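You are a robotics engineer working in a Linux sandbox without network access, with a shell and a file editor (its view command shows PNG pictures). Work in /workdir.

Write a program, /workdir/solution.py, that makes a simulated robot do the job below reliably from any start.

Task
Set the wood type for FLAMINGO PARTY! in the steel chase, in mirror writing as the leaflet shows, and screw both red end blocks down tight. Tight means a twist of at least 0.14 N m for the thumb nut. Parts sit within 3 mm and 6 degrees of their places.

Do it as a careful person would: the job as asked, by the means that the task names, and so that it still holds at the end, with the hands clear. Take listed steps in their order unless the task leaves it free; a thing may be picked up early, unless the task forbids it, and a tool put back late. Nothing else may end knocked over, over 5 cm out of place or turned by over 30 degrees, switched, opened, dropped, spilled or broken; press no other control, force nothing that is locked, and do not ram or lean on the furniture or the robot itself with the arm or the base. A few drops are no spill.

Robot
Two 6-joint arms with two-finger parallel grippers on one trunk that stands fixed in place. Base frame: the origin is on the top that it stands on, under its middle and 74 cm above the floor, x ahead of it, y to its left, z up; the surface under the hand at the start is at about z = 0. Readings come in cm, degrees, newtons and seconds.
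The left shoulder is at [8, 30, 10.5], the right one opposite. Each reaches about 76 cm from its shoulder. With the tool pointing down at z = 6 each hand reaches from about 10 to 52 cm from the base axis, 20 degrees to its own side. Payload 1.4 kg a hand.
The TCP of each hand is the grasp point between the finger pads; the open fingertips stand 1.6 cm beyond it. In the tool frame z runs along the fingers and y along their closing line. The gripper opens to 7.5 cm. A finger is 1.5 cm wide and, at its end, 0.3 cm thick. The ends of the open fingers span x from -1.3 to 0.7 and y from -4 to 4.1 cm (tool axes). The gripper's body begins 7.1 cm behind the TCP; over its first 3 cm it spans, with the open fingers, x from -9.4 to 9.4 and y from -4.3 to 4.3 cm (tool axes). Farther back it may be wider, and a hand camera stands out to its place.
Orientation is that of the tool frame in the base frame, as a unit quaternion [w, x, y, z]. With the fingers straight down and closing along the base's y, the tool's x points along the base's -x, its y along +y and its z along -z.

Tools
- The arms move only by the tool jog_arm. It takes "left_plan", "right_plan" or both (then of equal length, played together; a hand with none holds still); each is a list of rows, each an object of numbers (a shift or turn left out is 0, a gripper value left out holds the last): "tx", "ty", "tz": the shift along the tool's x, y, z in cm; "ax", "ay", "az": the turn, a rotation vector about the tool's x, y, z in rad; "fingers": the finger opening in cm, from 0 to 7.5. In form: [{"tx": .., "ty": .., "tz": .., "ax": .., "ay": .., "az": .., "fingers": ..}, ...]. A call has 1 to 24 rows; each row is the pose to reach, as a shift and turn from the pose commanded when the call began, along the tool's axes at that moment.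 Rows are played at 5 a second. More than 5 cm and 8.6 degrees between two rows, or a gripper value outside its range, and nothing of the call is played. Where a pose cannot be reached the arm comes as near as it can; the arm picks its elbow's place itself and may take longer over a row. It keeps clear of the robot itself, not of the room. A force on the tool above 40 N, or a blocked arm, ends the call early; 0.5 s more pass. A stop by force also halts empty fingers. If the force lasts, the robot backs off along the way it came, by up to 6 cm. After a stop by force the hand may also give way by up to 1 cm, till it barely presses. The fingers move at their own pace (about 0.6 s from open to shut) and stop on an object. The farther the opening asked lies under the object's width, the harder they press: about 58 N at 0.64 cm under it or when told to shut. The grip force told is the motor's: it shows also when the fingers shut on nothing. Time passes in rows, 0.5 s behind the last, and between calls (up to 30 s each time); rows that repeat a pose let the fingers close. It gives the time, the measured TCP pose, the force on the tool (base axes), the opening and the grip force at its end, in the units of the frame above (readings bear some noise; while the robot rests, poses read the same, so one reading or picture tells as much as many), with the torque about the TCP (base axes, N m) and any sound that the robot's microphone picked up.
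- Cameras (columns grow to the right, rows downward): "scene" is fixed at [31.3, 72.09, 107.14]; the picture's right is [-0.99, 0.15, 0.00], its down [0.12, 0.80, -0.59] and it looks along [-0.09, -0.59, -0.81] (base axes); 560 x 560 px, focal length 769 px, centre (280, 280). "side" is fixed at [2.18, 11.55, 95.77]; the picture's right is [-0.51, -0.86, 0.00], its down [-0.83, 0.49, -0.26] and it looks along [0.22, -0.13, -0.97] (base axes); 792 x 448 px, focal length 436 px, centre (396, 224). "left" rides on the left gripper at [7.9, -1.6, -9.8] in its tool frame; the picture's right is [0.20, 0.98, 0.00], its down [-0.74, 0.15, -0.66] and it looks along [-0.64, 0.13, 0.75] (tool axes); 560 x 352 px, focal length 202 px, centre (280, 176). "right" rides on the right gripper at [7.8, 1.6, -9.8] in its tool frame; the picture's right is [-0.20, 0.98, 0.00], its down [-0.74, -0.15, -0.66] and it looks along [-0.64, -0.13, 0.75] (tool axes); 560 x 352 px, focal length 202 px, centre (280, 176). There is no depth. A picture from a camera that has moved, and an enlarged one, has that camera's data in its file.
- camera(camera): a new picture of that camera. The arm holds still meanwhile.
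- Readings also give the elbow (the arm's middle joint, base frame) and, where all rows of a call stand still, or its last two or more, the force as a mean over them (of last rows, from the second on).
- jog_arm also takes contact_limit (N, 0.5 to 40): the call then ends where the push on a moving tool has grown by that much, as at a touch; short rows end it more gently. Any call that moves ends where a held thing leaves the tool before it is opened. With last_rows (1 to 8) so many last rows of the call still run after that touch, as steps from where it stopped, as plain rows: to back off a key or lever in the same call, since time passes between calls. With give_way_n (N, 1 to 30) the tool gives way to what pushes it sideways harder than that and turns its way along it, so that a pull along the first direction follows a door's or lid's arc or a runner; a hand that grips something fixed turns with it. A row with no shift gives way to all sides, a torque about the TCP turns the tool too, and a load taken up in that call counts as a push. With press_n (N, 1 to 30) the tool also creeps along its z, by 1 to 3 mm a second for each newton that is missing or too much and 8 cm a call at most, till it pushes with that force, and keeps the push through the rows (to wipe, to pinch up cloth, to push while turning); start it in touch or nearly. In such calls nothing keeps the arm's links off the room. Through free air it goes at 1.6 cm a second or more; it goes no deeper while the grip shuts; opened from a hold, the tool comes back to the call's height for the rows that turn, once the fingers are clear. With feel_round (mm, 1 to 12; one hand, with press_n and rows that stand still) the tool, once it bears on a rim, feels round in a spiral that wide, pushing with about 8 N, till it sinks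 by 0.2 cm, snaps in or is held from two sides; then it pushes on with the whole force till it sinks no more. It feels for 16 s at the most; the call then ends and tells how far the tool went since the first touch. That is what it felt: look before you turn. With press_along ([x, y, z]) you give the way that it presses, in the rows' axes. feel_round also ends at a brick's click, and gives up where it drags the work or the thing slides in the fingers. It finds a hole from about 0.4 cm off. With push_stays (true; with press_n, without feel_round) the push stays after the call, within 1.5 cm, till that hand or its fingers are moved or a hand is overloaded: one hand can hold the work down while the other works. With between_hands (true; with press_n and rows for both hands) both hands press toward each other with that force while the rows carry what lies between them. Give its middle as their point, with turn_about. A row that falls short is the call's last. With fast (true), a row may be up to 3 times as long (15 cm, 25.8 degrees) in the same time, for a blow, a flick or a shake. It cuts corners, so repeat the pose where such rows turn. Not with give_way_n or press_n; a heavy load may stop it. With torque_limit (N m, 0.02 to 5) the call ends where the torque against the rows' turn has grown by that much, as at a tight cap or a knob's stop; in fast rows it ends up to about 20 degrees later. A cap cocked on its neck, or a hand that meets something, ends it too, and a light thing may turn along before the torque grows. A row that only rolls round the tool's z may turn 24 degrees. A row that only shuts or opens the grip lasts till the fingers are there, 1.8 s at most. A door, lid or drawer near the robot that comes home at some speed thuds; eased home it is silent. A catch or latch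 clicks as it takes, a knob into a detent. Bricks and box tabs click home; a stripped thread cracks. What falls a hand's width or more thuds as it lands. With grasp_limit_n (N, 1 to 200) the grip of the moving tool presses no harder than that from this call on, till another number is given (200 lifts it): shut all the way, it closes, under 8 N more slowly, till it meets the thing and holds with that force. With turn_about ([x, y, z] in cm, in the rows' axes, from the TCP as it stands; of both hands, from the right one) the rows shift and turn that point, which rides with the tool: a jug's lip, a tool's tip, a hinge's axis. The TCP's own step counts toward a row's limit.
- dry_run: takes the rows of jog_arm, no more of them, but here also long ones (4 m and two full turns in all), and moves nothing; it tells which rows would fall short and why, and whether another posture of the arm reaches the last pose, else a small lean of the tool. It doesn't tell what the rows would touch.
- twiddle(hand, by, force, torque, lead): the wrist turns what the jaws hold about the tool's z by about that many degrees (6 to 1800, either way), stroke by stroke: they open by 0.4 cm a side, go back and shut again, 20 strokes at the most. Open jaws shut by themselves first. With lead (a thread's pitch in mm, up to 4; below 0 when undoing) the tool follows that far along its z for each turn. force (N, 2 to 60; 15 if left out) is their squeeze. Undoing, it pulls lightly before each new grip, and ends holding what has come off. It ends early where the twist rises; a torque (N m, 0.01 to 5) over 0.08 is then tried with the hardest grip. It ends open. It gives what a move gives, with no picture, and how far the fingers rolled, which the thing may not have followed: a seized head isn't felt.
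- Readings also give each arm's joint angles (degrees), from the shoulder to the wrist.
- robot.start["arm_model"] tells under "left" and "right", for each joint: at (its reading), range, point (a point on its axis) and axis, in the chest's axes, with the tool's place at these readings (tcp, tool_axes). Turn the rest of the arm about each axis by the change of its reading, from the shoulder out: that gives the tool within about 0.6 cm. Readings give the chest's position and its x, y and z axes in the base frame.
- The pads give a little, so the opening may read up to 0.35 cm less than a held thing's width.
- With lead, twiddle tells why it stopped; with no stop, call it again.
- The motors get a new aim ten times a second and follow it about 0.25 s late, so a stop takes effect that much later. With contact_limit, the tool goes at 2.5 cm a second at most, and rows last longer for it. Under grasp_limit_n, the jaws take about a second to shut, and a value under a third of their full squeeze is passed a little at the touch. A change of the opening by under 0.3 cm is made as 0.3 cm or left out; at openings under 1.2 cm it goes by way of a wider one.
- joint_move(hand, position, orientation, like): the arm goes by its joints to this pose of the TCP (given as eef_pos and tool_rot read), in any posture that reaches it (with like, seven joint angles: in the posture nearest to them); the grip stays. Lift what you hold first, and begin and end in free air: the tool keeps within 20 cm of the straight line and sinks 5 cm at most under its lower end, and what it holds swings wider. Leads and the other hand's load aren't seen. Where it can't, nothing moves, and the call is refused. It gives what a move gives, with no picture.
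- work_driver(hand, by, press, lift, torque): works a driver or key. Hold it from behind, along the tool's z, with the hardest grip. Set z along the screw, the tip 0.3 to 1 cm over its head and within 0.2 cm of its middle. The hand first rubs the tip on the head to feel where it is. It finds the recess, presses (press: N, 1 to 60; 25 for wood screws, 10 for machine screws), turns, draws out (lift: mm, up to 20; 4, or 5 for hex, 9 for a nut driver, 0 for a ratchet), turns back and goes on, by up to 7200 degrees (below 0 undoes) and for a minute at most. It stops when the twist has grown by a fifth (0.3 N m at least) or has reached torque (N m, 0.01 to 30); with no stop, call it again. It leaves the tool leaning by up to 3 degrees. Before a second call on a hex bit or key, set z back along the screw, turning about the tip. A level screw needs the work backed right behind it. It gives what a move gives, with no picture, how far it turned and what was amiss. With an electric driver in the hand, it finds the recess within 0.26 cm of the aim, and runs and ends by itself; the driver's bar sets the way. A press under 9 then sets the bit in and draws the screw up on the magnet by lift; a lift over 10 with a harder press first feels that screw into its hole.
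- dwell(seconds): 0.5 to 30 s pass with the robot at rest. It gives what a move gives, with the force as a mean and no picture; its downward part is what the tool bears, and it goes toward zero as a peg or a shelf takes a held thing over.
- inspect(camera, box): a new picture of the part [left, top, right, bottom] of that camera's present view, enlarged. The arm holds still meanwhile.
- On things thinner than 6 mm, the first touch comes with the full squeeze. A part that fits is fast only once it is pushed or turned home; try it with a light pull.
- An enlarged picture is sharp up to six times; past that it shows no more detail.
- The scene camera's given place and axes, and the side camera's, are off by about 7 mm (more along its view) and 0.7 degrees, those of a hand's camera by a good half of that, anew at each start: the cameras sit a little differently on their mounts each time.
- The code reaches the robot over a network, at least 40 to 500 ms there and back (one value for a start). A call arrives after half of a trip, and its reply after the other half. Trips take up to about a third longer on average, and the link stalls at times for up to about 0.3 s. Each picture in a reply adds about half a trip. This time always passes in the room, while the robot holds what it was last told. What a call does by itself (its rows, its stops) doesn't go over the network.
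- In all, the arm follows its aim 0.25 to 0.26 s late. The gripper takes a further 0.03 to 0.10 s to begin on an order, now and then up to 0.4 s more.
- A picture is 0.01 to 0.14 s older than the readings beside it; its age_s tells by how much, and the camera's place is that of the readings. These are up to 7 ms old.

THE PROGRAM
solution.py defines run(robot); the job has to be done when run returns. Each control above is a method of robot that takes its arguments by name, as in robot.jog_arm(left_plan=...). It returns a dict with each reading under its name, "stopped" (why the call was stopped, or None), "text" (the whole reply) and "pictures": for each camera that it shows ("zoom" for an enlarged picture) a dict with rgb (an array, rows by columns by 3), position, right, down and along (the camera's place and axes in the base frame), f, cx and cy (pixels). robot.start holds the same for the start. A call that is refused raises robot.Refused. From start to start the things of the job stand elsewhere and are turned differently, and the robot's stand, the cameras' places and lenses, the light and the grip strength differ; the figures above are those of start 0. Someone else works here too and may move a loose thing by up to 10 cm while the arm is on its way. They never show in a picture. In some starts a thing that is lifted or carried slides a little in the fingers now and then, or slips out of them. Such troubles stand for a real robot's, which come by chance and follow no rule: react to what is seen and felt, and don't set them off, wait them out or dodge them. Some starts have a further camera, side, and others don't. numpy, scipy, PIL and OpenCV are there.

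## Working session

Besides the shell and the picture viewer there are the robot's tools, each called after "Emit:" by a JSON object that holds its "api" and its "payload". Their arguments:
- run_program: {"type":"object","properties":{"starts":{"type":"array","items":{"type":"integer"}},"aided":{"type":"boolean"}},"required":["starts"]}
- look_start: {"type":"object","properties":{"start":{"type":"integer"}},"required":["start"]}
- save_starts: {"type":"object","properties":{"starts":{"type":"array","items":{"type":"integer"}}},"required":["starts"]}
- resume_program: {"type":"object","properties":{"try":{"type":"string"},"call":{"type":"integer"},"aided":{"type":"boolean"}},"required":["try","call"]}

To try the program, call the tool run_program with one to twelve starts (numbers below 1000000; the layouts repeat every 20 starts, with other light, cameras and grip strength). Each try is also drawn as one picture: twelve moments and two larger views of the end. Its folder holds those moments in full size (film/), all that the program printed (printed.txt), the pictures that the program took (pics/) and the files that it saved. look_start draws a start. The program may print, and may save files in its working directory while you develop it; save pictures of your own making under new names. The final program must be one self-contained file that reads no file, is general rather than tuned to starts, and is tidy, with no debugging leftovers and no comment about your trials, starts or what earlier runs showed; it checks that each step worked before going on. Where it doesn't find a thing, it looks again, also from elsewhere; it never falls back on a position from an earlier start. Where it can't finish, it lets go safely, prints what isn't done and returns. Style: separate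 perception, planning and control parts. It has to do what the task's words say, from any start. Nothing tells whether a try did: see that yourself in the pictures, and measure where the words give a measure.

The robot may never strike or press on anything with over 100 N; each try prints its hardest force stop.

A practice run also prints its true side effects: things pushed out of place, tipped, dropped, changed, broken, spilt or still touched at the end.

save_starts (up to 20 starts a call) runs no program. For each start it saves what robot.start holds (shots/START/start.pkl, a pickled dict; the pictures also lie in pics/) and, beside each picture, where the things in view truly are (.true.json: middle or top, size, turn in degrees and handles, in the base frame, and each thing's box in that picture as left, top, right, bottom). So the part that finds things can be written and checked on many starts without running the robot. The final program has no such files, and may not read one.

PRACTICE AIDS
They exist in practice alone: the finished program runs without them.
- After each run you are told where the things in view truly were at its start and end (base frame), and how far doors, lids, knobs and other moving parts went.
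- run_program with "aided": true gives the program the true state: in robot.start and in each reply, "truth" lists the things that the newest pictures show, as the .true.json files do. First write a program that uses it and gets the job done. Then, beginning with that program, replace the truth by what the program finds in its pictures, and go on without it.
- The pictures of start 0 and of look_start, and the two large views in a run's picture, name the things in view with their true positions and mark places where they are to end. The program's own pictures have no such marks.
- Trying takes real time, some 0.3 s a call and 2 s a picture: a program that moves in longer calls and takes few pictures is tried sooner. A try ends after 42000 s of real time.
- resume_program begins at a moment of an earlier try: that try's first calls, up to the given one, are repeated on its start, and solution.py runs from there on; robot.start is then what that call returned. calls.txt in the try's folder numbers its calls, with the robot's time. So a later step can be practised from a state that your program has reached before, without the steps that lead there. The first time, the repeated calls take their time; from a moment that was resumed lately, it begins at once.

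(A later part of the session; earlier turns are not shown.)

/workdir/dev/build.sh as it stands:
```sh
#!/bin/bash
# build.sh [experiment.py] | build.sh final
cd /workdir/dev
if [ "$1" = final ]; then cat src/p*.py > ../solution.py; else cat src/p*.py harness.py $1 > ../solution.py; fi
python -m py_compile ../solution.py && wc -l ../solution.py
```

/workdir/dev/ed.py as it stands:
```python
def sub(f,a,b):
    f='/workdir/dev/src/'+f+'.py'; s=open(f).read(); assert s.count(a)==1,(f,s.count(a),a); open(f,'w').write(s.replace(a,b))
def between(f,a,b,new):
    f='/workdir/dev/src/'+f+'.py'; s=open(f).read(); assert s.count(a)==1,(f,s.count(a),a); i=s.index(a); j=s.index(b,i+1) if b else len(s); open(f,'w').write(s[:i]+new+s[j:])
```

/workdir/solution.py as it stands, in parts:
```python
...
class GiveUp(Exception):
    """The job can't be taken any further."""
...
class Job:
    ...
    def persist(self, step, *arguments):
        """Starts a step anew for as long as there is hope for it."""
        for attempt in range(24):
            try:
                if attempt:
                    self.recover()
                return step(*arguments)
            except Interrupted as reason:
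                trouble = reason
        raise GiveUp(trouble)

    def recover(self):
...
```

Emit:
{"api": "run_program", "payload": {"starts": [400,401,402,403,404,405,406,407,408,409,412,419]}}

```text
start 400: the program ran to its end; ended at 1427 s after 908 calls; force stops 0; side effects: none; picture: runs/055_start400/film.png
truly, at the start (base frame, cm): type chase middle [26.2, 0.7, 1.7], turned -90.0 degrees; letter block middle [21.7, -21.6, 1.8], turned -90.0 degrees; letter block middle [28.7, -16.0, 1.8], turned -90.0 degrees; letter block middle [35.7, 22.6, 1.8], turned -90.0 degrees; letter block middle [28.7, -21.6, 1.8], turned -90.0 degrees; letter block middle [38.1, 16.8, 1.8], turned 78.0 degrees; letter block middle [28.7, -27.2, 1.8], turned -90.0 degrees; letter block middle [36.6, -21.5, 1.8], turned 28.0 degrees; letter block middle [28.7, 22.6, 1.8], turned -90.0 degrees; flamingo block middle [28.7, 28.2, 1.8], turned -90.0 degrees; letter block middle [21.7, 17.0, 1.8], turned -90.0 degrees; letter block middle [22.6, -33.2, 1.6], turned 127.0 degrees; letter block middle [28.7, 17.0, 1.8], turned -90.0 degrees; letter block middle [21.7, -16.0, 1.8], turned -90.0 degrees; letter block middle [21.7, 28.2, 1.8], turned -90.0 degrees; exclamation block middle [35.7, -16.0, 1.8], turned -90.0 degrees
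truly, at the end (base frame, cm): type chase middle [26.1, 0.6, 1.7], turned -90.0 degrees; letter block middle [28.8, -8.0, 2.2], turned -90.0 degrees; letter block middle [28.8, -6.4, 2.2], turned -90.0 degrees; letter block middle [28.8, -4.6, 2.2], turned -90.0 degrees; letter block middle [28.8, -2.6, 2.2], turned -90.0 degrees; letter block middle [28.8, -0.9, 2.2], turned 90.0 degrees; letter block middle [28.8, 0.5, 2.2], turned -90.0 degrees; letter block middle [28.8, 2.4, 2.2], turned -90.0 degrees; letter block middle [28.8, 4.4, 2.2], turned -90.0 degrees; flamingo block middle [23.4, -7.7, 2.2], turned -90.0 degrees; letter block middle [23.4, -5.8, 2.2], turned -90.0 degrees; letter block middle [23.4, -4.0, 2.2], turned -90.0 degrees; letter block middle [23.4, -2.1, 2.2], turned -90.0 degrees; letter block middle [23.4, -0.2, 2.2], turned -90.0 degrees; letter block middle [23.4, 1.6, 2.2], turned -90.0 degrees; exclamation block middle [23.4, 3.2, 2.2], turned -89.0 degrees

start 401: the program ran to its end; ended at 1499 s after 843 calls; force stops 0; side effects: none; picture: runs/055_start401/film.png
truly, at the start (base frame, cm): type chase middle [31.2, 0.7, 1.7], turned -90.0 degrees; letter block middle [26.7, -21.6, 1.8], turned -90.0 degrees; letter block middle [33.7, -16.0, 1.8], turned -90.0 degrees; letter block middle [40.7, 22.6, 1.8], turned -90.0 degrees; letter block middle [33.7, -21.6, 1.8], turned -90.0 degrees; letter block middle [40.7, 17.0, 1.8], turned -90.0 degrees; letter block middle [33.7, -27.2, 1.8], turned -90.0 degrees; letter block middle [40.7, -21.6, 1.8], turned -90.0 degrees; letter block middle [33.7, 22.6, 1.8], turned -90.0 degrees; flamingo block middle [33.7, 28.2, 1.8], turned -90.0 degrees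; letter block middle [26.7, 17.0, 1.8], turned -90.0 degrees; letter block middle [23.4, -33.9, 1.5], turned -122.0 degrees; letter block middle [33.7, 17.0, 1.8], turned -90.0 degrees; letter block middle [26.7, -16.0, 1.8], turned -90.0 degrees; letter block middle [26.7, 28.2, 1.8], turned -90.0 degrees; exclamation block middle [41.5, -16.2, 1.8], turned 86.0 degrees
truly, at the end (base frame, cm): type chase middle [31.1, 0.7, 1.7], turned -90.0 degrees; letter block middle [33.8, -7.9, 2.2], turned -90.0 degrees; letter block middle [33.8, -6.4, 2.2], turned -90.0 degrees; letter block middle [28.4, -4.0, 2.2], turned -90.0 degrees; letter block middle [33.8, -2.6, 2.2], turned -90.0 degrees; letter block middle [33.8, -0.9, 2.2], turned -90.0 degrees; letter block middle [33.8, 0.6, 2.2], turned -90.0 degrees; letter block middle [33.8, 2.4, 2.2], turned -90.0 degrees; letter block middle [33.8, 4.4, 2.2], turned -90.0 degrees; flamingo block middle [28.4, -7.7, 2.2], turned -90.0 degrees; letter block middle [28.4, -5.8, 2.2], turned -90.0 degrees; letter block middle [33.8, -4.6, 2.2], turned -90.0 degrees; letter block middle [28.4, -2.0, 2.2], turned -90.0 degrees; letter block middle [28.4, -0.2, 2.2], turned -90.0 degrees; letter block middle [28.4, 1.6, 2.2], turned -90.0 degrees; exclamation block middle [28.4, 3.2, 2.2], turned -90.0 degrees

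start 402: the program ran to its end; ended at 1190 s after 820 calls; force stops 0; side effects: none; picture: runs/055_start402/film.png
truly, at the start (base frame, cm): type chase middle [26.2, 0.7, 1.7], turned -90.0 degrees; letter block middle [21.7, -21.6, 1.8], turned -90.0 degrees; letter block middle [28.7, -16.0, 1.8], turned -90.0 degrees; letter block middle [35.7, 22.6, 1.8], turned -90.0 degrees; letter block middle [28.7, -21.6, 1.8], turned -90.0 degrees; letter block middle [43.9, 9.0, 1.8], turned -99.0 degrees; letter block middle [28.7, -27.2, 1.8], turned -90.0 degrees; letter block middle [35.7, -21.6, 1.8], turned -90.0 degrees; letter block middle [28.7, 22.6, 1.8], turned -90.0 degrees; flamingo block middle [28.7, 28.2, 1.8], turned -90.0 degrees; letter block middle [21.7, 17.0, 1.8], turned -90.0 degrees; letter block middle [20.2, -28.1, 1.8], turned 158.0 degrees; letter block middle [28.7, 17.0, 1.8], turned -90.0 degrees; letter block middle [21.7, -16.0, 1.8], turned -90.0 degrees; letter block middle [21.7, 28.2, 1.8], turned -90.0 degrees; exclamation block middle [35.7, -16.0, 1.8], turned -90.0 degrees
truly, at the end (base frame, cm): type chase middle [26.1, 0.7, 1.7], turned -90.0 degrees; letter block middle [28.8, -8.0, 2.2], turned -90.0 degrees; letter block middle [28.8, -6.4, 2.2], turned -90.0 degrees; letter block middle [28.8, -4.6, 2.2], turned -90.0 degrees; letter block middle [28.8, -2.6, 2.2], turned -90.0 degrees; letter block middle [28.8, -0.9, 2.2], turned -90.0 degrees; letter block middle [28.8, 0.6, 2.2], turned -90.0 degrees; letter block middle [28.8, 2.4, 2.2], turned -90.0 degrees; letter block middle [28.8, 4.4, 2.2], turned -90.0 degrees; flamingo block middle [23.4, -7.7, 2.2], turned -90.0 degrees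; letter block middle [23.4, -5.8, 2.2], turned -90.0 degrees; letter block middle [23.4, -4.0, 2.2], turned -90.0 degrees; letter block middle [23.4, -2.0, 2.2], turned -90.0 degrees; letter block middle [23.4, -0.2, 2.2], turned -90.0 degrees; letter block middle [23.4, 1.6, 2.2], turned -90.0 degrees; exclamation block middle [23.4, 3.2, 2.2], turned -90.0 degrees

start 403: the program ran to its end; ended at 1184 s after 955 calls; force stops 0; side effects: none; picture: runs/055_start403/film.png
truly, at the start (base frame, cm): type chase middle [31.2, 0.7, 1.7], turned -90.0 degrees; letter block middle [26.7, -21.6, 1.8], turned -90.0 degrees; letter block middle [33.7, -16.0, 1.8], turned -90.0 degrees; letter block middle [40.7, 22.6, 1.8], turned -90.0 degrees; letter block middle [33.7, -21.6, 1.8], turned -90.0 degrees; letter block middle [47.9, 10.0, 1.8], turned 25.0 degrees; letter block middle [36.3, -28.4, 1.8], turned -163.0 degrees; letter block middle [40.7, -21.6, 1.8], turned -90.0 degrees; letter block middle [33.7, 22.6, 1.8], turned -90.0 degrees; flamingo block middle [33.7, 28.2, 1.8], turned -90.0 degrees; letter block middle [26.7, 17.0, 1.8], turned -90.0 degrees; letter block middle [22.6, -27.0, 1.8], turned 45.0 degrees; letter block middle [33.7, 17.0, 1.8], turned -90.0 degrees; letter block middle [26.7, -16.0, 1.8], turned -90.0 degrees; letter block middle [26.7, 28.2, 1.8], turned -90.0 degrees; exclamation block middle [40.7, -16.0, 1.8], turned -90.0 degrees
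truly, at the end (base frame, cm): type chase middle [31.1, 0.6, 1.7], turned -90.0 degrees; letter block middle [33.8, -8.0, 2.2], turned -90.0 degrees; letter block middle [33.8, -6.4, 2.2], turned -90.0 degrees; letter block middle [33.8, -4.6, 2.2], turned -90.0 degrees; letter block middle [33.8, -2.6, 2.2], turned -90.0 degrees; letter block middle [33.8, -0.9, 2.2], turned 90.0 degrees; letter block middle [33.8, 0.6, 2.2], turned -90.0 degrees; letter block middle [33.8, 2.4, 2.2], turned -90.0 degrees; letter block middle [33.8, 4.4, 2.2], turned -90.0 degrees; flamingo block middle [28.4, -7.7, 2.2], turned -90.0 degrees; letter block middle [28.4, -5.8, 2.2], turned -90.0 degrees; letter block middle [28.4, -4.0, 2.2], turned -90.0 degrees; letter block middle [28.4, -2.0, 2.2], turned -90.0 degrees; letter block middle [28.4, -0.2, 2.2], turned -90.0 degrees; letter block middle [28.4, 1.6, 2.2], turned -90.0 degrees; exclamation block middle [28.4, 3.2, 2.2], turned -90.0 degrees

start 404: the program ran to its end; ended at 1294 s after 990 calls; force stops 0; side effects: none; picture: runs/055_start404/film.png
truly, at the start (base frame, cm): type chase middle [26.8, -4.4, 1.7], turned -90.0 degrees; letter block middle [22.2, -26.7, 1.8], turned -90.0 degrees; letter block middle [29.2, -21.1, 1.8], turned -90.0 degrees; letter block middle [36.4, 17.5, 1.8], turned -90.0 degrees; letter block middle [29.2, -26.7, 1.8], turned -90.0 degrees; letter block middle [36.4, 11.9, 1.8], turned -90.0 degrees; letter block middle [29.2, -32.3, 1.8], turned -90.0 degrees; letter block middle [36.2, -26.7, 1.8], turned -90.0 degrees; letter block middle [29.4, 17.5, 1.8], turned -90.0 degrees; flamingo block middle [29.4, 23.1, 1.8], turned -90.0 degrees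; letter block middle [22.4, 11.9, 1.8], turned -90.0 degrees; letter block middle [12.6, -36.8, 1.2], turned 124.0 degrees; letter block middle [29.4, 11.9, 1.8], turned -90.0 degrees; letter block middle [22.2, -21.1, 1.8], turned -90.0 degrees; letter block middle [22.4, 23.1, 1.8], turned -90.0 degrees; exclamation block middle [36.2, -21.1, 1.8], turned -90.0 degrees
truly, at the end (base frame, cm): type chase middle [26.7, -4.5, 1.7], turned -90.0 degrees; letter block middle [29.4, -13.1, 2.2], turned -90.0 degrees; letter block middle [29.3, -11.5, 2.2], turned -90.0 degrees; letter block middle [29.4, -9.7, 2.2], turned -90.0 degrees; letter block middle [29.3, -7.7, 2.2], turned -90.0 degrees; letter block middle [29.4, -6.1, 2.2], turned -90.0 degrees; letter block middle [29.4, -4.6, 2.2], turned -90.0 degrees; letter block middle [29.4, -2.7, 2.2], turned -90.0 degrees; letter block middle [29.4, -0.7, 2.2], turned -90.0 degrees; flamingo block middle [23.9, -12.8, 2.2], turned -90.0 degrees; letter block middle [24.0, -10.9, 2.2], turned -90.0 degrees; letter block middle [24.0, -9.1, 2.2], turned -90.0 degrees; letter block middle [24.0, -7.1, 2.2], turned -90.0 degrees; letter block middle [24.0, -5.3, 2.2], turned -90.0 degrees; letter block middle [24.0, -3.5, 2.2], turned -90.0 degrees; exclamation block middle [24.0, -1.9, 2.2], turned -90.0 degrees

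start 405: the program ran to its end; ended at 1274 s after 947 calls; force stops 0; side effects: none; picture: runs/055_start405/film.png
truly, at the start (base frame, cm): type chase middle [31.2, -4.3, 1.7], turned -90.0 degrees; letter block middle [26.7, -26.6, 1.8], turned -90.0 degrees; letter block middle [33.7, -21.0, 1.8], turned -90.0 degrees; letter block middle [40.7, 17.6, 1.8], turned -90.0 degrees; letter block middle [33.7, -26.6, 1.8], turned -90.0 degrees; letter block middle [40.7, 12.0, 1.8], turned -90.0 degrees; letter block middle [33.7, -32.2, 1.8], turned -90.0 degrees; letter block middle [40.7, -26.6, 1.8], turned -90.0 degrees; letter block middle [33.7, 17.6, 1.8], turned -90.0 degrees; flamingo block middle [33.7, 23.2, 1.8], turned -90.0 degrees; letter block middle [26.7, 12.0, 1.8], turned -90.0 degrees; letter block middle [17.9, -32.9, 1.2], turned -7.0 degrees; letter block middle [33.7, 12.0, 1.8], turned -90.0 degrees; letter block middle [26.7, -21.0, 1.8], turned -90.0 degrees; letter block middle [26.7, 23.2, 1.8], turned -90.0 degrees; exclamation block middle [40.7, -21.0, 1.8], turned -90.0 degrees
truly, at the end (base frame, cm): type chase middle [31.1, -4.3, 1.7], turned -90.0 degrees; letter block middle [33.8, -13.0, 2.2], turned -90.0 degrees; letter block middle [33.8, -11.4, 2.2], turned -90.0 degrees; letter block middle [33.8, -9.6, 2.2], turned -90.0 degrees; letter block middle [33.8, -7.6, 2.2], turned -90.0 degrees; letter block middle [33.8, -5.9, 2.2], turned -90.0 degrees; letter block middle [33.8, -4.4, 2.2], turned -90.0 degrees; letter block middle [33.8, -2.6, 2.2], turned -90.0 degrees; letter block middle [33.8, -0.6, 2.2], turned -90.0 degrees; flamingo block middle [28.4, -12.7, 2.2], turned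 -90.0 degrees; letter block middle [28.4, -10.8, 2.2], turned -90.0 degrees; letter block middle [28.4, -9.0, 2.2], turned -90.0 degrees; letter block middle [28.4, -7.0, 2.2], turned -90.0 degrees; letter block middle [28.4, -5.2, 2.2], turned -90.0 degrees; letter block middle [28.4, -3.4, 2.2], turned -90.0 degrees; exclamation block middle [28.4, -1.8, 2.2], turned -90.0 degrees

start 406: the program ran to its end; ended at 1196 s after 838 calls; force stops 0; side effects: none; picture: runs/055_start406/film.png
truly, at the start (base frame, cm): type chase middle [31.2, -4.3, 1.7], turned -90.0 degrees; letter block middle [26.7, -26.6, 1.8], turned -90.0 degrees; letter block middle [33.3, -19.9, 1.8], turned -99.0 degrees; letter block middle [40.7, 17.6, 1.8], turned -90.0 degrees; letter block middle [33.7, -26.6, 1.8], turned -90.0 degrees; letter block middle [48.0, 6.3, 1.8], turned 163.0 degrees; letter block middle [33.7, -32.2, 1.8], turned -90.0 degrees; letter block middle [40.7, -26.6, 1.8], turned -90.0 degrees; letter block middle [33.7, 17.6, 1.8], turned -90.0 degrees; flamingo block middle [33.7, 23.2, 1.8], turned -90.0 degrees; letter block middle [26.7, 12.0, 1.8], turned -90.0 degrees; letter block middle [25.9, -38.8, 1.5], turned 174.0 degrees; letter block middle [33.7, 12.0, 1.8], turned -90.0 degrees; letter block middle [26.7, -21.0, 1.8], turned -90.0 degrees; letter block middle [26.7, 23.2, 1.8], turned -90.0 degrees; exclamation block middle [40.7, -21.0, 1.8], turned -90.0 degrees
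truly, at the end (base frame, cm): type chase middle [31.1, -4.3, 1.7], turned -90.0 degrees; letter block middle [33.7, -13.0, 2.2], turned -90.0 degrees; letter block middle [33.8, -11.4, 2.2], turned -90.0 degrees; letter block middle [28.4, -9.0, 2.2], turned -90.0 degrees; letter block middle [33.8, -7.6, 2.2], turned -90.0 degrees; letter block middle [33.8, -5.9, 2.2], turned 90.0 degrees; letter block middle [33.8, -4.4, 2.2], turned -90.0 degrees; letter block middle [33.8, -2.6, 2.2], turned -90.0 degrees; letter block middle [33.8, -0.6, 2.2], turned -90.0 degrees; flamingo block middle [28.3, -12.7, 2.2], turned -90.0 degrees; letter block middle [28.4, -10.8, 2.2], turned -90.0 degrees; letter block middle [33.8, -9.6, 2.2], turned -90.0 degrees; letter block middle [28.4, -7.0, 2.2], turned -90.0 degrees; letter block middle [28.4, -5.2, 2.2], turned -90.0 degrees; letter block middle [28.4, -3.4, 2.2], turned -90.0 degrees; exclamation block middle [28.4, -1.8, 2.2], turned -90.0 degrees

start 407: the program ran to its end; ended at 1391 s after 873 calls; force stops 0; side effects: none; picture: runs/055_start407/film.png
truly, at the start (base frame, cm): type chase middle [31.9, -9.1, 1.7], turned -90.0 degrees; letter block middle [26.2, -30.0, 1.8], turned 20.0 degrees; letter block middle [34.3, -25.8, 1.8], turned -90.0 degrees; letter block middle [41.4, 12.8, 1.8], turned -90.0 degrees; letter block middle [34.3, -31.4, 1.8], turned -90.0 degrees; letter block middle [41.4, 7.2, 1.8], turned -90.0 degrees; letter block middle [34.3, -37.0, 1.8], turned -90.0 degrees; letter block middle [41.3, -31.4, 1.8], turned -90.0 degrees; letter block middle [34.4, 12.8, 1.8], turned -90.0 degrees; flamingo block middle [34.4, 18.4, 1.8], turned -90.0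 degrees; letter block middle [27.4, 7.3, 1.8], turned -90.0 degrees; letter block middle [18.1, -42.6, 1.2], turned 28.0 degrees; letter block middle [34.4, 7.2, 1.8], turned -90.0 degrees; letter block middle [27.3, -25.7, 1.8], turned -90.0 degrees; letter block middle [27.4, 18.5, 1.8], turned -90.0 degrees; exclamation block middle [41.3, -25.8, 1.8], turned -90.0 degrees
truly, at the end (base frame, cm): type chase middle [31.7, -9.1, 1.7], turned -90.0 degrees; letter block middle [34.4, -17.7, 2.2], turned -90.0 degrees; letter block middle [34.4, -16.1, 2.2], turned -90.0 degrees; letter block middle [34.4, -14.3, 2.2], turned -90.0 degrees; letter block middle [34.4, -12.3, 2.2], turned -90.0 degrees; letter block middle [34.4, -10.7, 2.2], turned -90.0 degrees; letter block middle [34.4, -9.2, 2.2], turned -90.0 degrees; letter block middle [34.4, -7.3, 2.2], turned -90.0 degrees; letter block middle [34.4, -5.4, 2.2], turned -90.0 degrees; flamingo block middle [29.0, -17.5, 2.2], turned -90.0 degrees; letter block middle [29.0, -15.6, 2.2], turned -90.0 degrees; letter block middle [29.0, -13.7, 2.2], turned -90.0 degrees; letter block middle [29.0, -11.8, 2.2], turned -90.0 degrees; letter block middle [29.0, -10.0, 2.2], turned -90.0 degrees; letter block middle [29.0, -8.1, 2.2], turned -90.0 degrees; exclamation block middle [29.0, -6.6, 2.2], turned -90.0 degrees

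start 408: the program ran to its end; ended at 1421 s after 995 calls; force stops 0; side effects: none; picture: runs/055_start408/film.png
truly, at the start (base frame, cm): type chase middle [31.2, -4.3, 1.7], turned -90.0 degrees; letter block middle [26.7, -26.6, 1.8], turned -90.0 degrees; letter block middle [33.7, -21.0, 1.8], turned -90.0 degrees; letter block middle [40.7, 17.6, 1.8], turned -90.0 degrees; letter block middle [33.7, -26.6, 1.8], turned -90.0 degrees; letter block middle [40.7, 12.0, 1.8], turned -90.0 degrees; letter block middle [33.7, -32.2, 1.8], turned -90.0 degrees; letter block middle [40.7, -26.6, 1.8], turned -90.0 degrees; letter block middle [33.7, 17.6, 1.8], turned -90.0 degrees; flamingo block middle [33.7, 23.2, 1.8], turned -90.0 degrees; letter block middle [26.7, 12.0, 1.8], turned -90.0 degrees; letter block middle [19.9, -35.6, 1.4], turned -90.0 degrees; letter block middle [33.7, 12.0, 1.8], turned -90.0 degrees; letter block middle [26.7, -21.0, 1.8], turned -90.0 degrees; letter block middle [26.7, 23.2, 1.8], turned -90.0 degrees; exclamation block middle [40.7, -21.0, 1.8], turned -90.0 degrees
truly, at the end (base frame, cm): type chase middle [31.1, -4.4, 1.7], turned -90.0 degrees; letter block middle [33.8, -13.0, 2.2], turned -90.0 degrees; letter block middle [33.8, -11.4, 2.2], turned -90.0 degrees; letter block middle [33.8, -9.6, 2.2], turned -90.0 degrees; letter block middle [33.8, -7.6, 2.2], turned -90.0 degrees; letter block middle [33.8, -6.0, 2.2], turned -90.0 degrees; letter block middle [33.8, -4.5, 2.2], turned -90.0 degrees; letter block middle [33.8, -2.6, 2.2], turned -90.0 degrees; letter block middle [33.8, -0.6, 2.2], turned -90.0 degrees; flamingo block middle [28.4, -12.7, 2.2], turned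 -90.0 degrees; letter block middle [28.4, -10.8, 2.2], turned -90.0 degrees; letter block middle [28.4, -9.0, 2.2], turned -90.0 degrees; letter block middle [28.5, -7.0, 2.2], turned -90.0 degrees; letter block middle [28.4, -5.2, 2.2], turned -90.0 degrees; letter block middle [28.5, -3.4, 2.2], turned -90.0 degrees; exclamation block middle [28.4, -1.8, 2.2], turned -90.0 degrees

start 409: the program ran to its end; ended at 1355 s after 906 calls; force stops 0; side effects: none; picture: runs/055_start409/film.png
truly, at the start (base frame, cm): type chase middle [31.2, -4.3, 1.7], turned -90.0 degrees; letter block middle [26.7, -26.6, 1.8], turned -90.0 degrees; letter block middle [33.7, -21.0, 1.8], turned -90.0 degrees; letter block middle [40.7, 17.6, 1.8], turned -90.0 degrees; letter block middle [33.7, -26.6, 1.8], turned -90.0 degrees; letter block middle [40.7, 12.0, 1.8], turned -90.0 degrees; letter block middle [33.7, -32.2, 1.8], turned -90.0 degrees; letter block middle [40.7, -26.6, 1.8], turned -90.0 degrees; letter block middle [33.7, 17.6, 1.8], turned -90.0 degrees; flamingo block middle [33.7, 23.2, 1.8], turned -90.0 degrees; letter block middle [26.7, 12.0, 1.8], turned -90.0 degrees; letter block middle [16.7, -33.9, 1.2], turned -78.0 degrees; letter block middle [33.7, 12.0, 1.8], turned -90.0 degrees; letter block middle [26.7, -21.0, 1.8], turned -90.0 degrees; letter block middle [26.7, 23.2, 1.8], turned -90.0 degrees; exclamation block middle [40.7, -21.0, 1.8], turned -90.0 degrees
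truly, at the end (base frame, cm): type chase middle [31.1, -4.4, 1.7], turned -90.0 degrees; letter block middle [33.8, -13.0, 2.2], turned -90.0 degrees; letter block middle [33.8, -11.4, 2.2], turned -90.0 degrees; letter block middle [33.8, -9.6, 2.2], turned -90.0 degrees; letter block middle [33.8, -7.6, 2.2], turned -90.0 degrees; letter block middle [33.8, -5.9, 2.2], turned -90.0 degrees; letter block middle [33.8, -4.4, 2.2], turned -90.0 degrees; letter block middle [33.8, -2.6, 2.2], turned -90.0 degrees; letter block middle [33.9, -0.6, 2.2], turned -90.0 degrees; flamingo block middle [28.4, -12.7, 2.2], turned -90.0 degrees; letter block middle [28.4, -10.8, 2.2], turned -90.0 degrees; letter block middle [28.4, -9.0, 2.2], turned -90.0 degrees; letter block middle [28.4, -7.1, 2.2], turned -90.0 degrees; letter block middle [28.4, -5.2, 2.2], turned -90.0 degrees; letter block middle [28.5, -3.4, 2.2], turned -90.0 degrees; exclamation block middle [28.4, -1.9, 2.2], turned -90.0 degrees

start 412: the program ran to its end; ended at 1770 s after 996 calls; force stops 0; side effects: none; picture: runs/055_start412/film.png
truly, at the start (base frame, cm): type chase middle [30.8, -4.3, 1.7], turned -91.0 degrees; letter block middle [26.1, -26.6, 1.8], turned -91.0 degrees; letter block middle [33.1, -21.0, 1.8], turned -91.0 degrees; letter block middle [40.6, 17.5, 1.8], turned -91.0 degrees; letter block middle [33.1, -26.6, 1.8], turned -91.0 degrees; letter block middle [49.3, 4.7, 1.8], turned 153.0 degrees; letter block middle [33.0, -32.2, 1.8], turned -91.0 degrees; letter block middle [40.1, -26.7, 1.8], turned -91.0 degrees; letter block middle [33.6, 17.6, 1.8], turned -91.0 degrees; flamingo block middle [33.7, 23.2, 1.8], turned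 -91.0 degrees; letter block middle [26.5, 12.0, 1.8], turned -91.0 degrees; letter block middle [27.7, -35.3, 1.8], turned -128.0 degrees; letter block middle [33.5, 12.0, 1.8], turned -91.0 degrees; letter block middle [26.1, -21.0, 1.8], turned -91.0 degrees; letter block middle [26.7, 23.2, 1.8], turned -91.0 degrees; exclamation block middle [40.1, -21.1, 1.8], turned -91.0 degrees
truly, at the end (base frame, cm): type chase middle [30.8, -4.3, 1.7], turned -91.0 degrees; letter block middle [33.3, -13.0, 2.2], turned -91.0 degrees; letter block middle [33.3, -11.4, 2.2], turned -91.0 degrees; letter block middle [28.0, -9.0, 2.2], turned -91.0 degrees; letter block middle [33.4, -7.6, 2.2], turned -91.0 degrees; letter block middle [33.4, -6.0, 2.2], turned 89.0 degrees; letter block middle [33.5, -4.5, 2.2], turned -91.0 degrees; letter block middle [33.4, -2.6, 2.2], turned -91.0 degrees; letter block middle [33.5, -0.6, 2.2], turned -91.0 degrees; flamingo block middle [28.0, -12.7, 2.2], turned -91.0 degrees; letter block middle [27.9, -10.8, 2.2], turned -91.0 degrees; letter block middle [33.4, -9.6, 2.2], turned -91.0 degrees; letter block middle [28.0, -7.0, 2.2], turned -91.0 degrees; letter block middle [28.0, -5.2, 2.2], turned -91.0 degrees; letter block middle [28.1, -3.4, 2.2], turned -91.0 degrees; exclamation block middle [28.1, -1.8, 2.2], turned -91.0 degrees

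start 419: the program ran to its end; ended at 1146 s after 826 calls; force stops 0; side effects: none; picture: runs/055_start419/film.png
truly, at the start (base frame, cm): type chase middle [31.3, 5.4, 1.7], turned -89.0 degrees; letter block middle [27.1, -17.0, 1.8], turned -89.0 degrees; letter block middle [34.0, -11.3, 1.8], turned -89.0 degrees; letter block middle [40.5, 27.4, 1.8], turned -89.0 degrees; letter block middle [34.1, -16.9, 1.8], turned -89.0 degrees; letter block middle [46.3, 16.9, 1.8], turned 165.0 degrees; letter block middle [34.1, -22.5, 1.8], turned -89.0 degrees; letter block middle [41.1, -16.8, 1.8], turned -89.0 degrees; letter block middle [33.5, 27.3, 1.8], turned -89.0 degrees; flamingo block middle [33.4, 32.9, 1.8], turned -89.0 degrees; letter block middle [26.6, 21.6, 1.8], turned -89.0 degrees; letter block middle [27.0, -27.8, 1.8], turned 117.0 degrees; letter block middle [33.6, 21.7, 1.8], turned -89.0 degrees; letter block middle [27.0, -11.4, 1.8], turned -89.0 degrees; letter block middle [26.4, 32.8, 1.8], turned -89.0 degrees; exclamation block middle [41.0, -11.2, 1.8], turned -89.0 degrees
truly, at the end (base frame, cm): type chase middle [31.2, 5.3, 1.7], turned -89.0 degrees; letter block middle [33.9, -3.2, 2.2], turned -89.0 degrees; letter block middle [33.9, -1.7, 2.2], turned -89.0 degrees; letter block middle [34.0, 0.1, 2.2], turned -89.0 degrees; letter block middle [33.9, 2.1, 2.2], turned -89.0 degrees; letter block middle [33.9, 3.8, 2.2], turned 91.0 degrees; letter block middle [33.8, 5.3, 2.2], turned -89.0 degrees; letter block middle [33.8, 7.1, 2.2], turned -89.0 degrees; letter block middle [33.8, 9.1, 2.2], turned -89.0 degrees; flamingo block middle [28.6, -3.1, 2.2], turned -89.0 degrees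; letter block middle [28.5, -1.2, 2.2], turned -89.0 degrees; letter block middle [28.5, 0.6, 2.2], turned -89.0 degrees; letter block middle [28.5, 2.6, 2.2], turned -89.0 degrees; letter block middle [28.5, 4.4, 2.2], turned -89.0 degrees; letter block middle [28.5, 6.2, 2.2], turned -89.0 degrees; exclamation block middle [28.4, 7.8, 2.2], turned -89.0 degrees
```

```bash
cd /workdir/dev; for d in ../runs/055_*; do echo "$d printed=$(wc -c < $d/printed.txt) slips=$(grep -c 'left the tool' $d/calls.txt) torque=$(grep -ci 'stopped.*torque' $d/calls.txt) thud=$(grep -ci thud $d/calls.txt)"; done; ls ../runs/055_start400 ../runs/055_start400/film; ls ../runs/055_start400/pics | tail -50 | grep png | tr '\n' ' '; tail -32 ../runs/055_start400/calls.txt | cut -c1-150; cat pm.py
```

```text
../runs/055_start400 printed=0 slips=0 torque=0 thud=0
../runs/055_start401 printed=0 slips=0 torque=0 thud=0
../runs/055_start402 printed=0 slips=0 torque=0 thud=0
../runs/055_start403 printed=0 slips=0 torque=0 thud=0
../runs/055_start404 printed=0 slips=0 torque=0 thud=0
../runs/055_start405 printed=0 slips=0 torque=0 thud=0
../runs/055_start406 printed=0 slips=0 torque=0 thud=0
../runs/055_start407 printed=0 slips=0 torque=0 thud=0
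../runs/055_start408 printed=0 slips=0 torque=0 thud=0
../runs/055_start409 printed=0 slips=0 torque=0 thud=0
../runs/055_start412 printed=0 slips=0 torque=0 thud=0
../runs/055_start419 printed=0 slips=0 torque=0 thud=0
../runs/055_start400:
calls.txt
film
film.png
pics
printed.txt
solution.py

../runs/055_start400/film:
00_0s.png
01_46s.png
02_92s.png
03_132s.png
04_206s.png
05_326s.png
06_508s.png
07_663s.png
08_824s.png
09_970s.png
10_1194s.png
11_1427s.png
853_zoom.png 883_left.png 884_zoom.png 915_left.png 916_zoom.png 943_left.png 944_zoom.png 951_left.png 952_zoom.png 957_left.png 958_zoom.png 959_zoom.png 960_zoom.png 961_zoom.png 962_zoom.png 963_zoom.png 964_zoom.png 965_zoom.png 966_zoom.png 967_zoom.png 968_zoom.png 969_zoom.png 970_zoom.png 971_zoom.png 972_zoom.png 877 1396.9 s jog_arm
878 1397.2 s camera
879 1397.7 s inspect
880 1399.8 s jog_arm
881 1401.2 s jog_arm
882 1402.6 s jog_arm
883 1403.8 s jog_arm
884 1405.0 s jog_arm
885 1406.2 s jog_arm
886 1406.5 s camera
887 1407.0 s inspect
888 1407.5 s dry_run
889 1408.9 s jog_arm
890 1414.6 s jog_arm
891 1415.6 s jog_arm
892 1415.9 s camera
893 1416.4 s inspect
894 1416.9 s inspect
895 1417.4 s inspect
896 1417.8 s inspect
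897 1418.3 s inspect
898 1418.8 s inspect
899 1419.3 s inspect
900 1419.8 s inspect
901 1420.2 s inspect
902 1420.7 s inspect
903 1421.2 s inspect
904 1421.6 s inspect
905 1422.1 s inspect
906 1422.6 s inspect
907 1423.0 s inspect
908 1427.1 s jog_arm
import sys,glob,cv2,numpy as np
d='/workdir/runs/'+sys.argv[1]; ims=[]
for n in sys.argv[2:]:
    f=glob.glob(f'{d}/pics/{int(n):03d}_*.png')[0]
    im=cv2.resize(cv2.imread(f),(560,352)); cv2.putText(im,n,(5,20),0,0.7,(255,0,255),2); ims.append(im)
while len(ims)%3: ims.append(ims[0]*0)
cv2.imwrite('/tmp/v.png',np.vstack([np.hstack(ims[i:i+3]) for i in range(0,len(ims),3)]))
```

View /workdir/runs/055_start412/film.png

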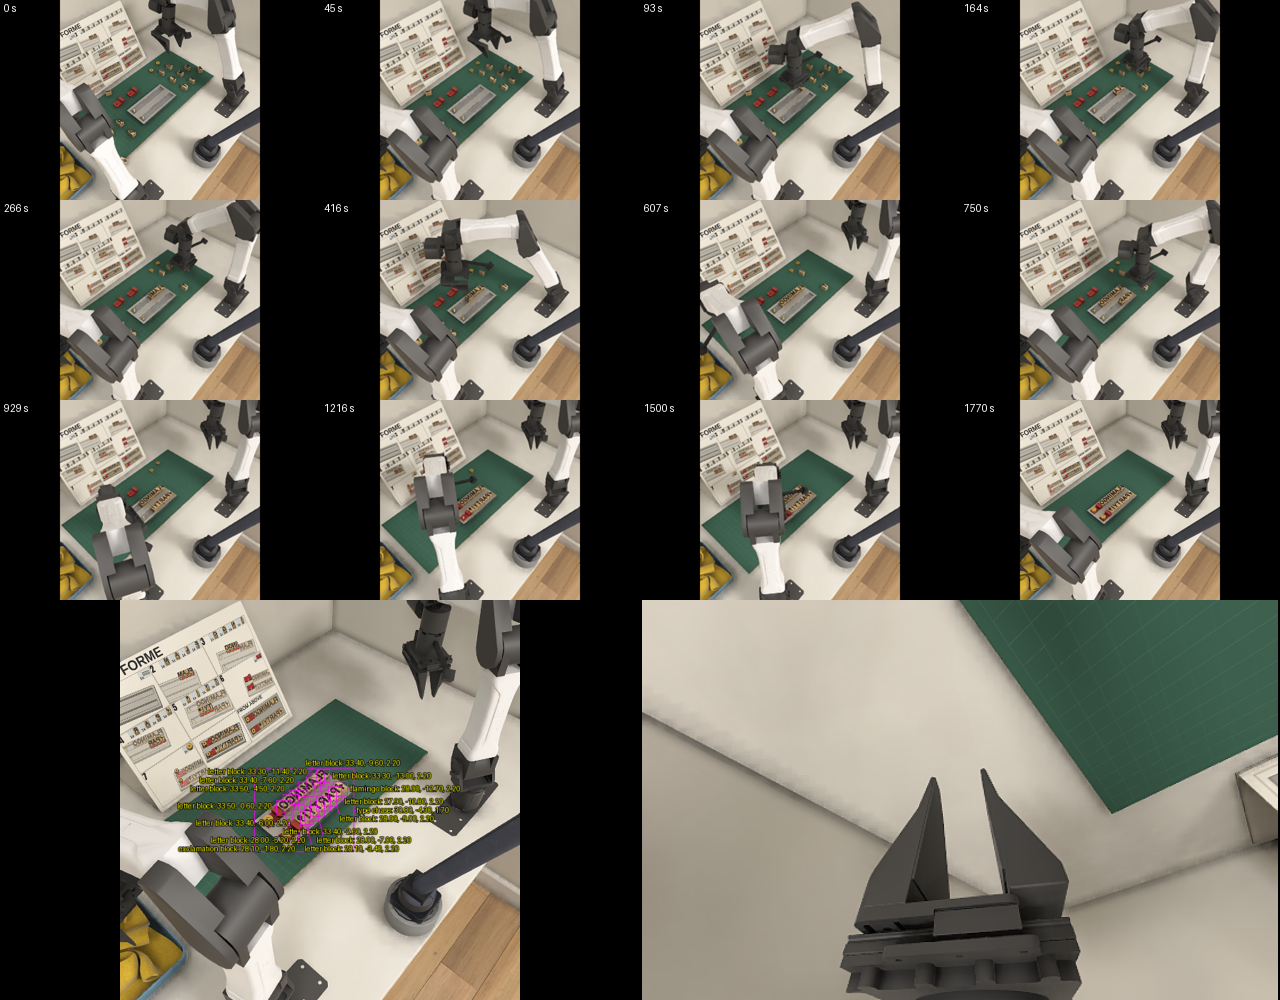

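```bash
cd /workdir/dev && cat > last.py <<'E'
import sys,glob,cv2,numpy as np,os
ims=[]
for d in sorted(glob.glob(f'/workdir/runs/{sys.argv[1]}_*')):
    F=sorted([f for f in glob.glob(d+'/pics/*.png') if 'zoom' not in f],key=lambda f:int(os.path.basename(f).split('_')[0]))
    im=cv2.imread(F[-1]); cv2.putText(im,d[-3:],(5,20),0,0.7,(255,0,255),2); ims.append(cv2.resize(im,(560,352)))
while len(ims)%3: ims.append(ims[0]*0)
cv2.imwrite('/tmp/v.png',np.vstack([np.hstack(ims[i:i+3]) for i in range(0,len(ims),3)]))
E
python last.py 055
```

```text
(no output)
```

View /tmp/v.png

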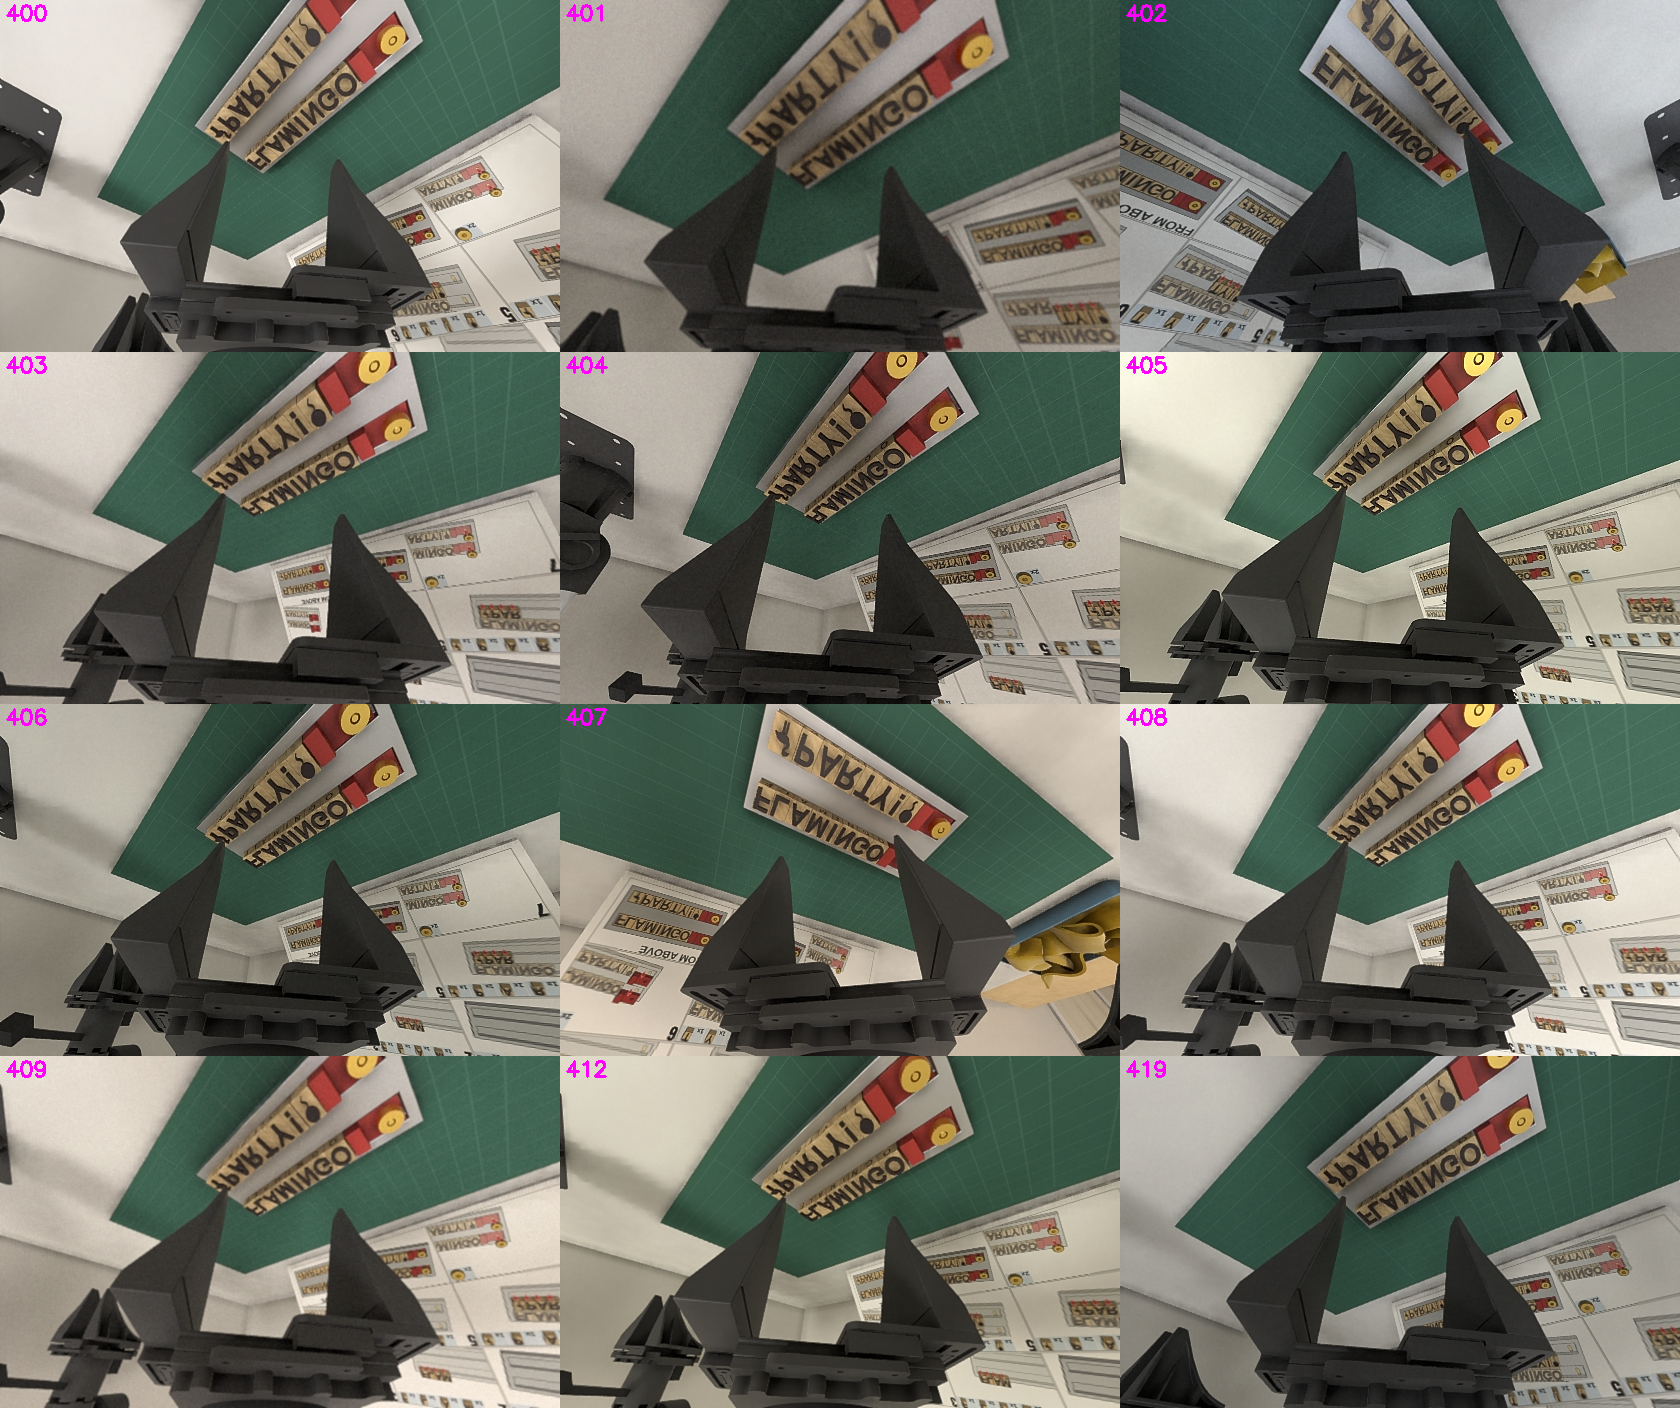

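```bash
cd /workdir/dev && python - <<'E'
from ed import *
sub('p6', '''            except Interrupted as reason:
                trouble = reason
        raise GiveUp(trouble)
''', '''            except Interrupted as reason:
                print(f'Interrupted: {reason}.')
        raise GiveUp('a step keeps failing')
''')
E
./build.sh final && cp ../solution.py final_v4.py && diff final_v3.py final_v4.py; sed -n 1,30p ../solution.py
```

```text
2605 ../solution.py
2278,2279c2278,2279
<                 trouble = reason
<         raise GiveUp(trouble)
---
>                 print(f'Interrupted: {reason}.')
>         raise GiveUp('a step keeps failing')
"""Sets FLAMINGO PARTY! in mirror writing in the steel chase and locks both rows up.

Lengths are in cm, angles in degrees unless a name says otherwise, and a pose is a 4x4 matrix.
The world frame is that of the cutting mat (origin in the middle of its top, axes as the robot's),
because the mat's grid tells each camera exactly where it is.

Parts of this file: geometry, the things of the job, perception, arm models, planning, control
and the job itself.
"""
import re
from contextlib import suppress
from copy import copy
from dataclasses import dataclass, field, replace
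from functools import cached_property
from itertools import islice, product

import cv2
import numpy as np
from scipy.spatial.transform import Rotation

# ======================================================================================
# Geometry
# ======================================================================================

X, Y, Z = np.eye(3)


def frame(rotation=None, position=(0, 0, 0)):
    pose = np.eye(4)
    if rotation is not None:
```

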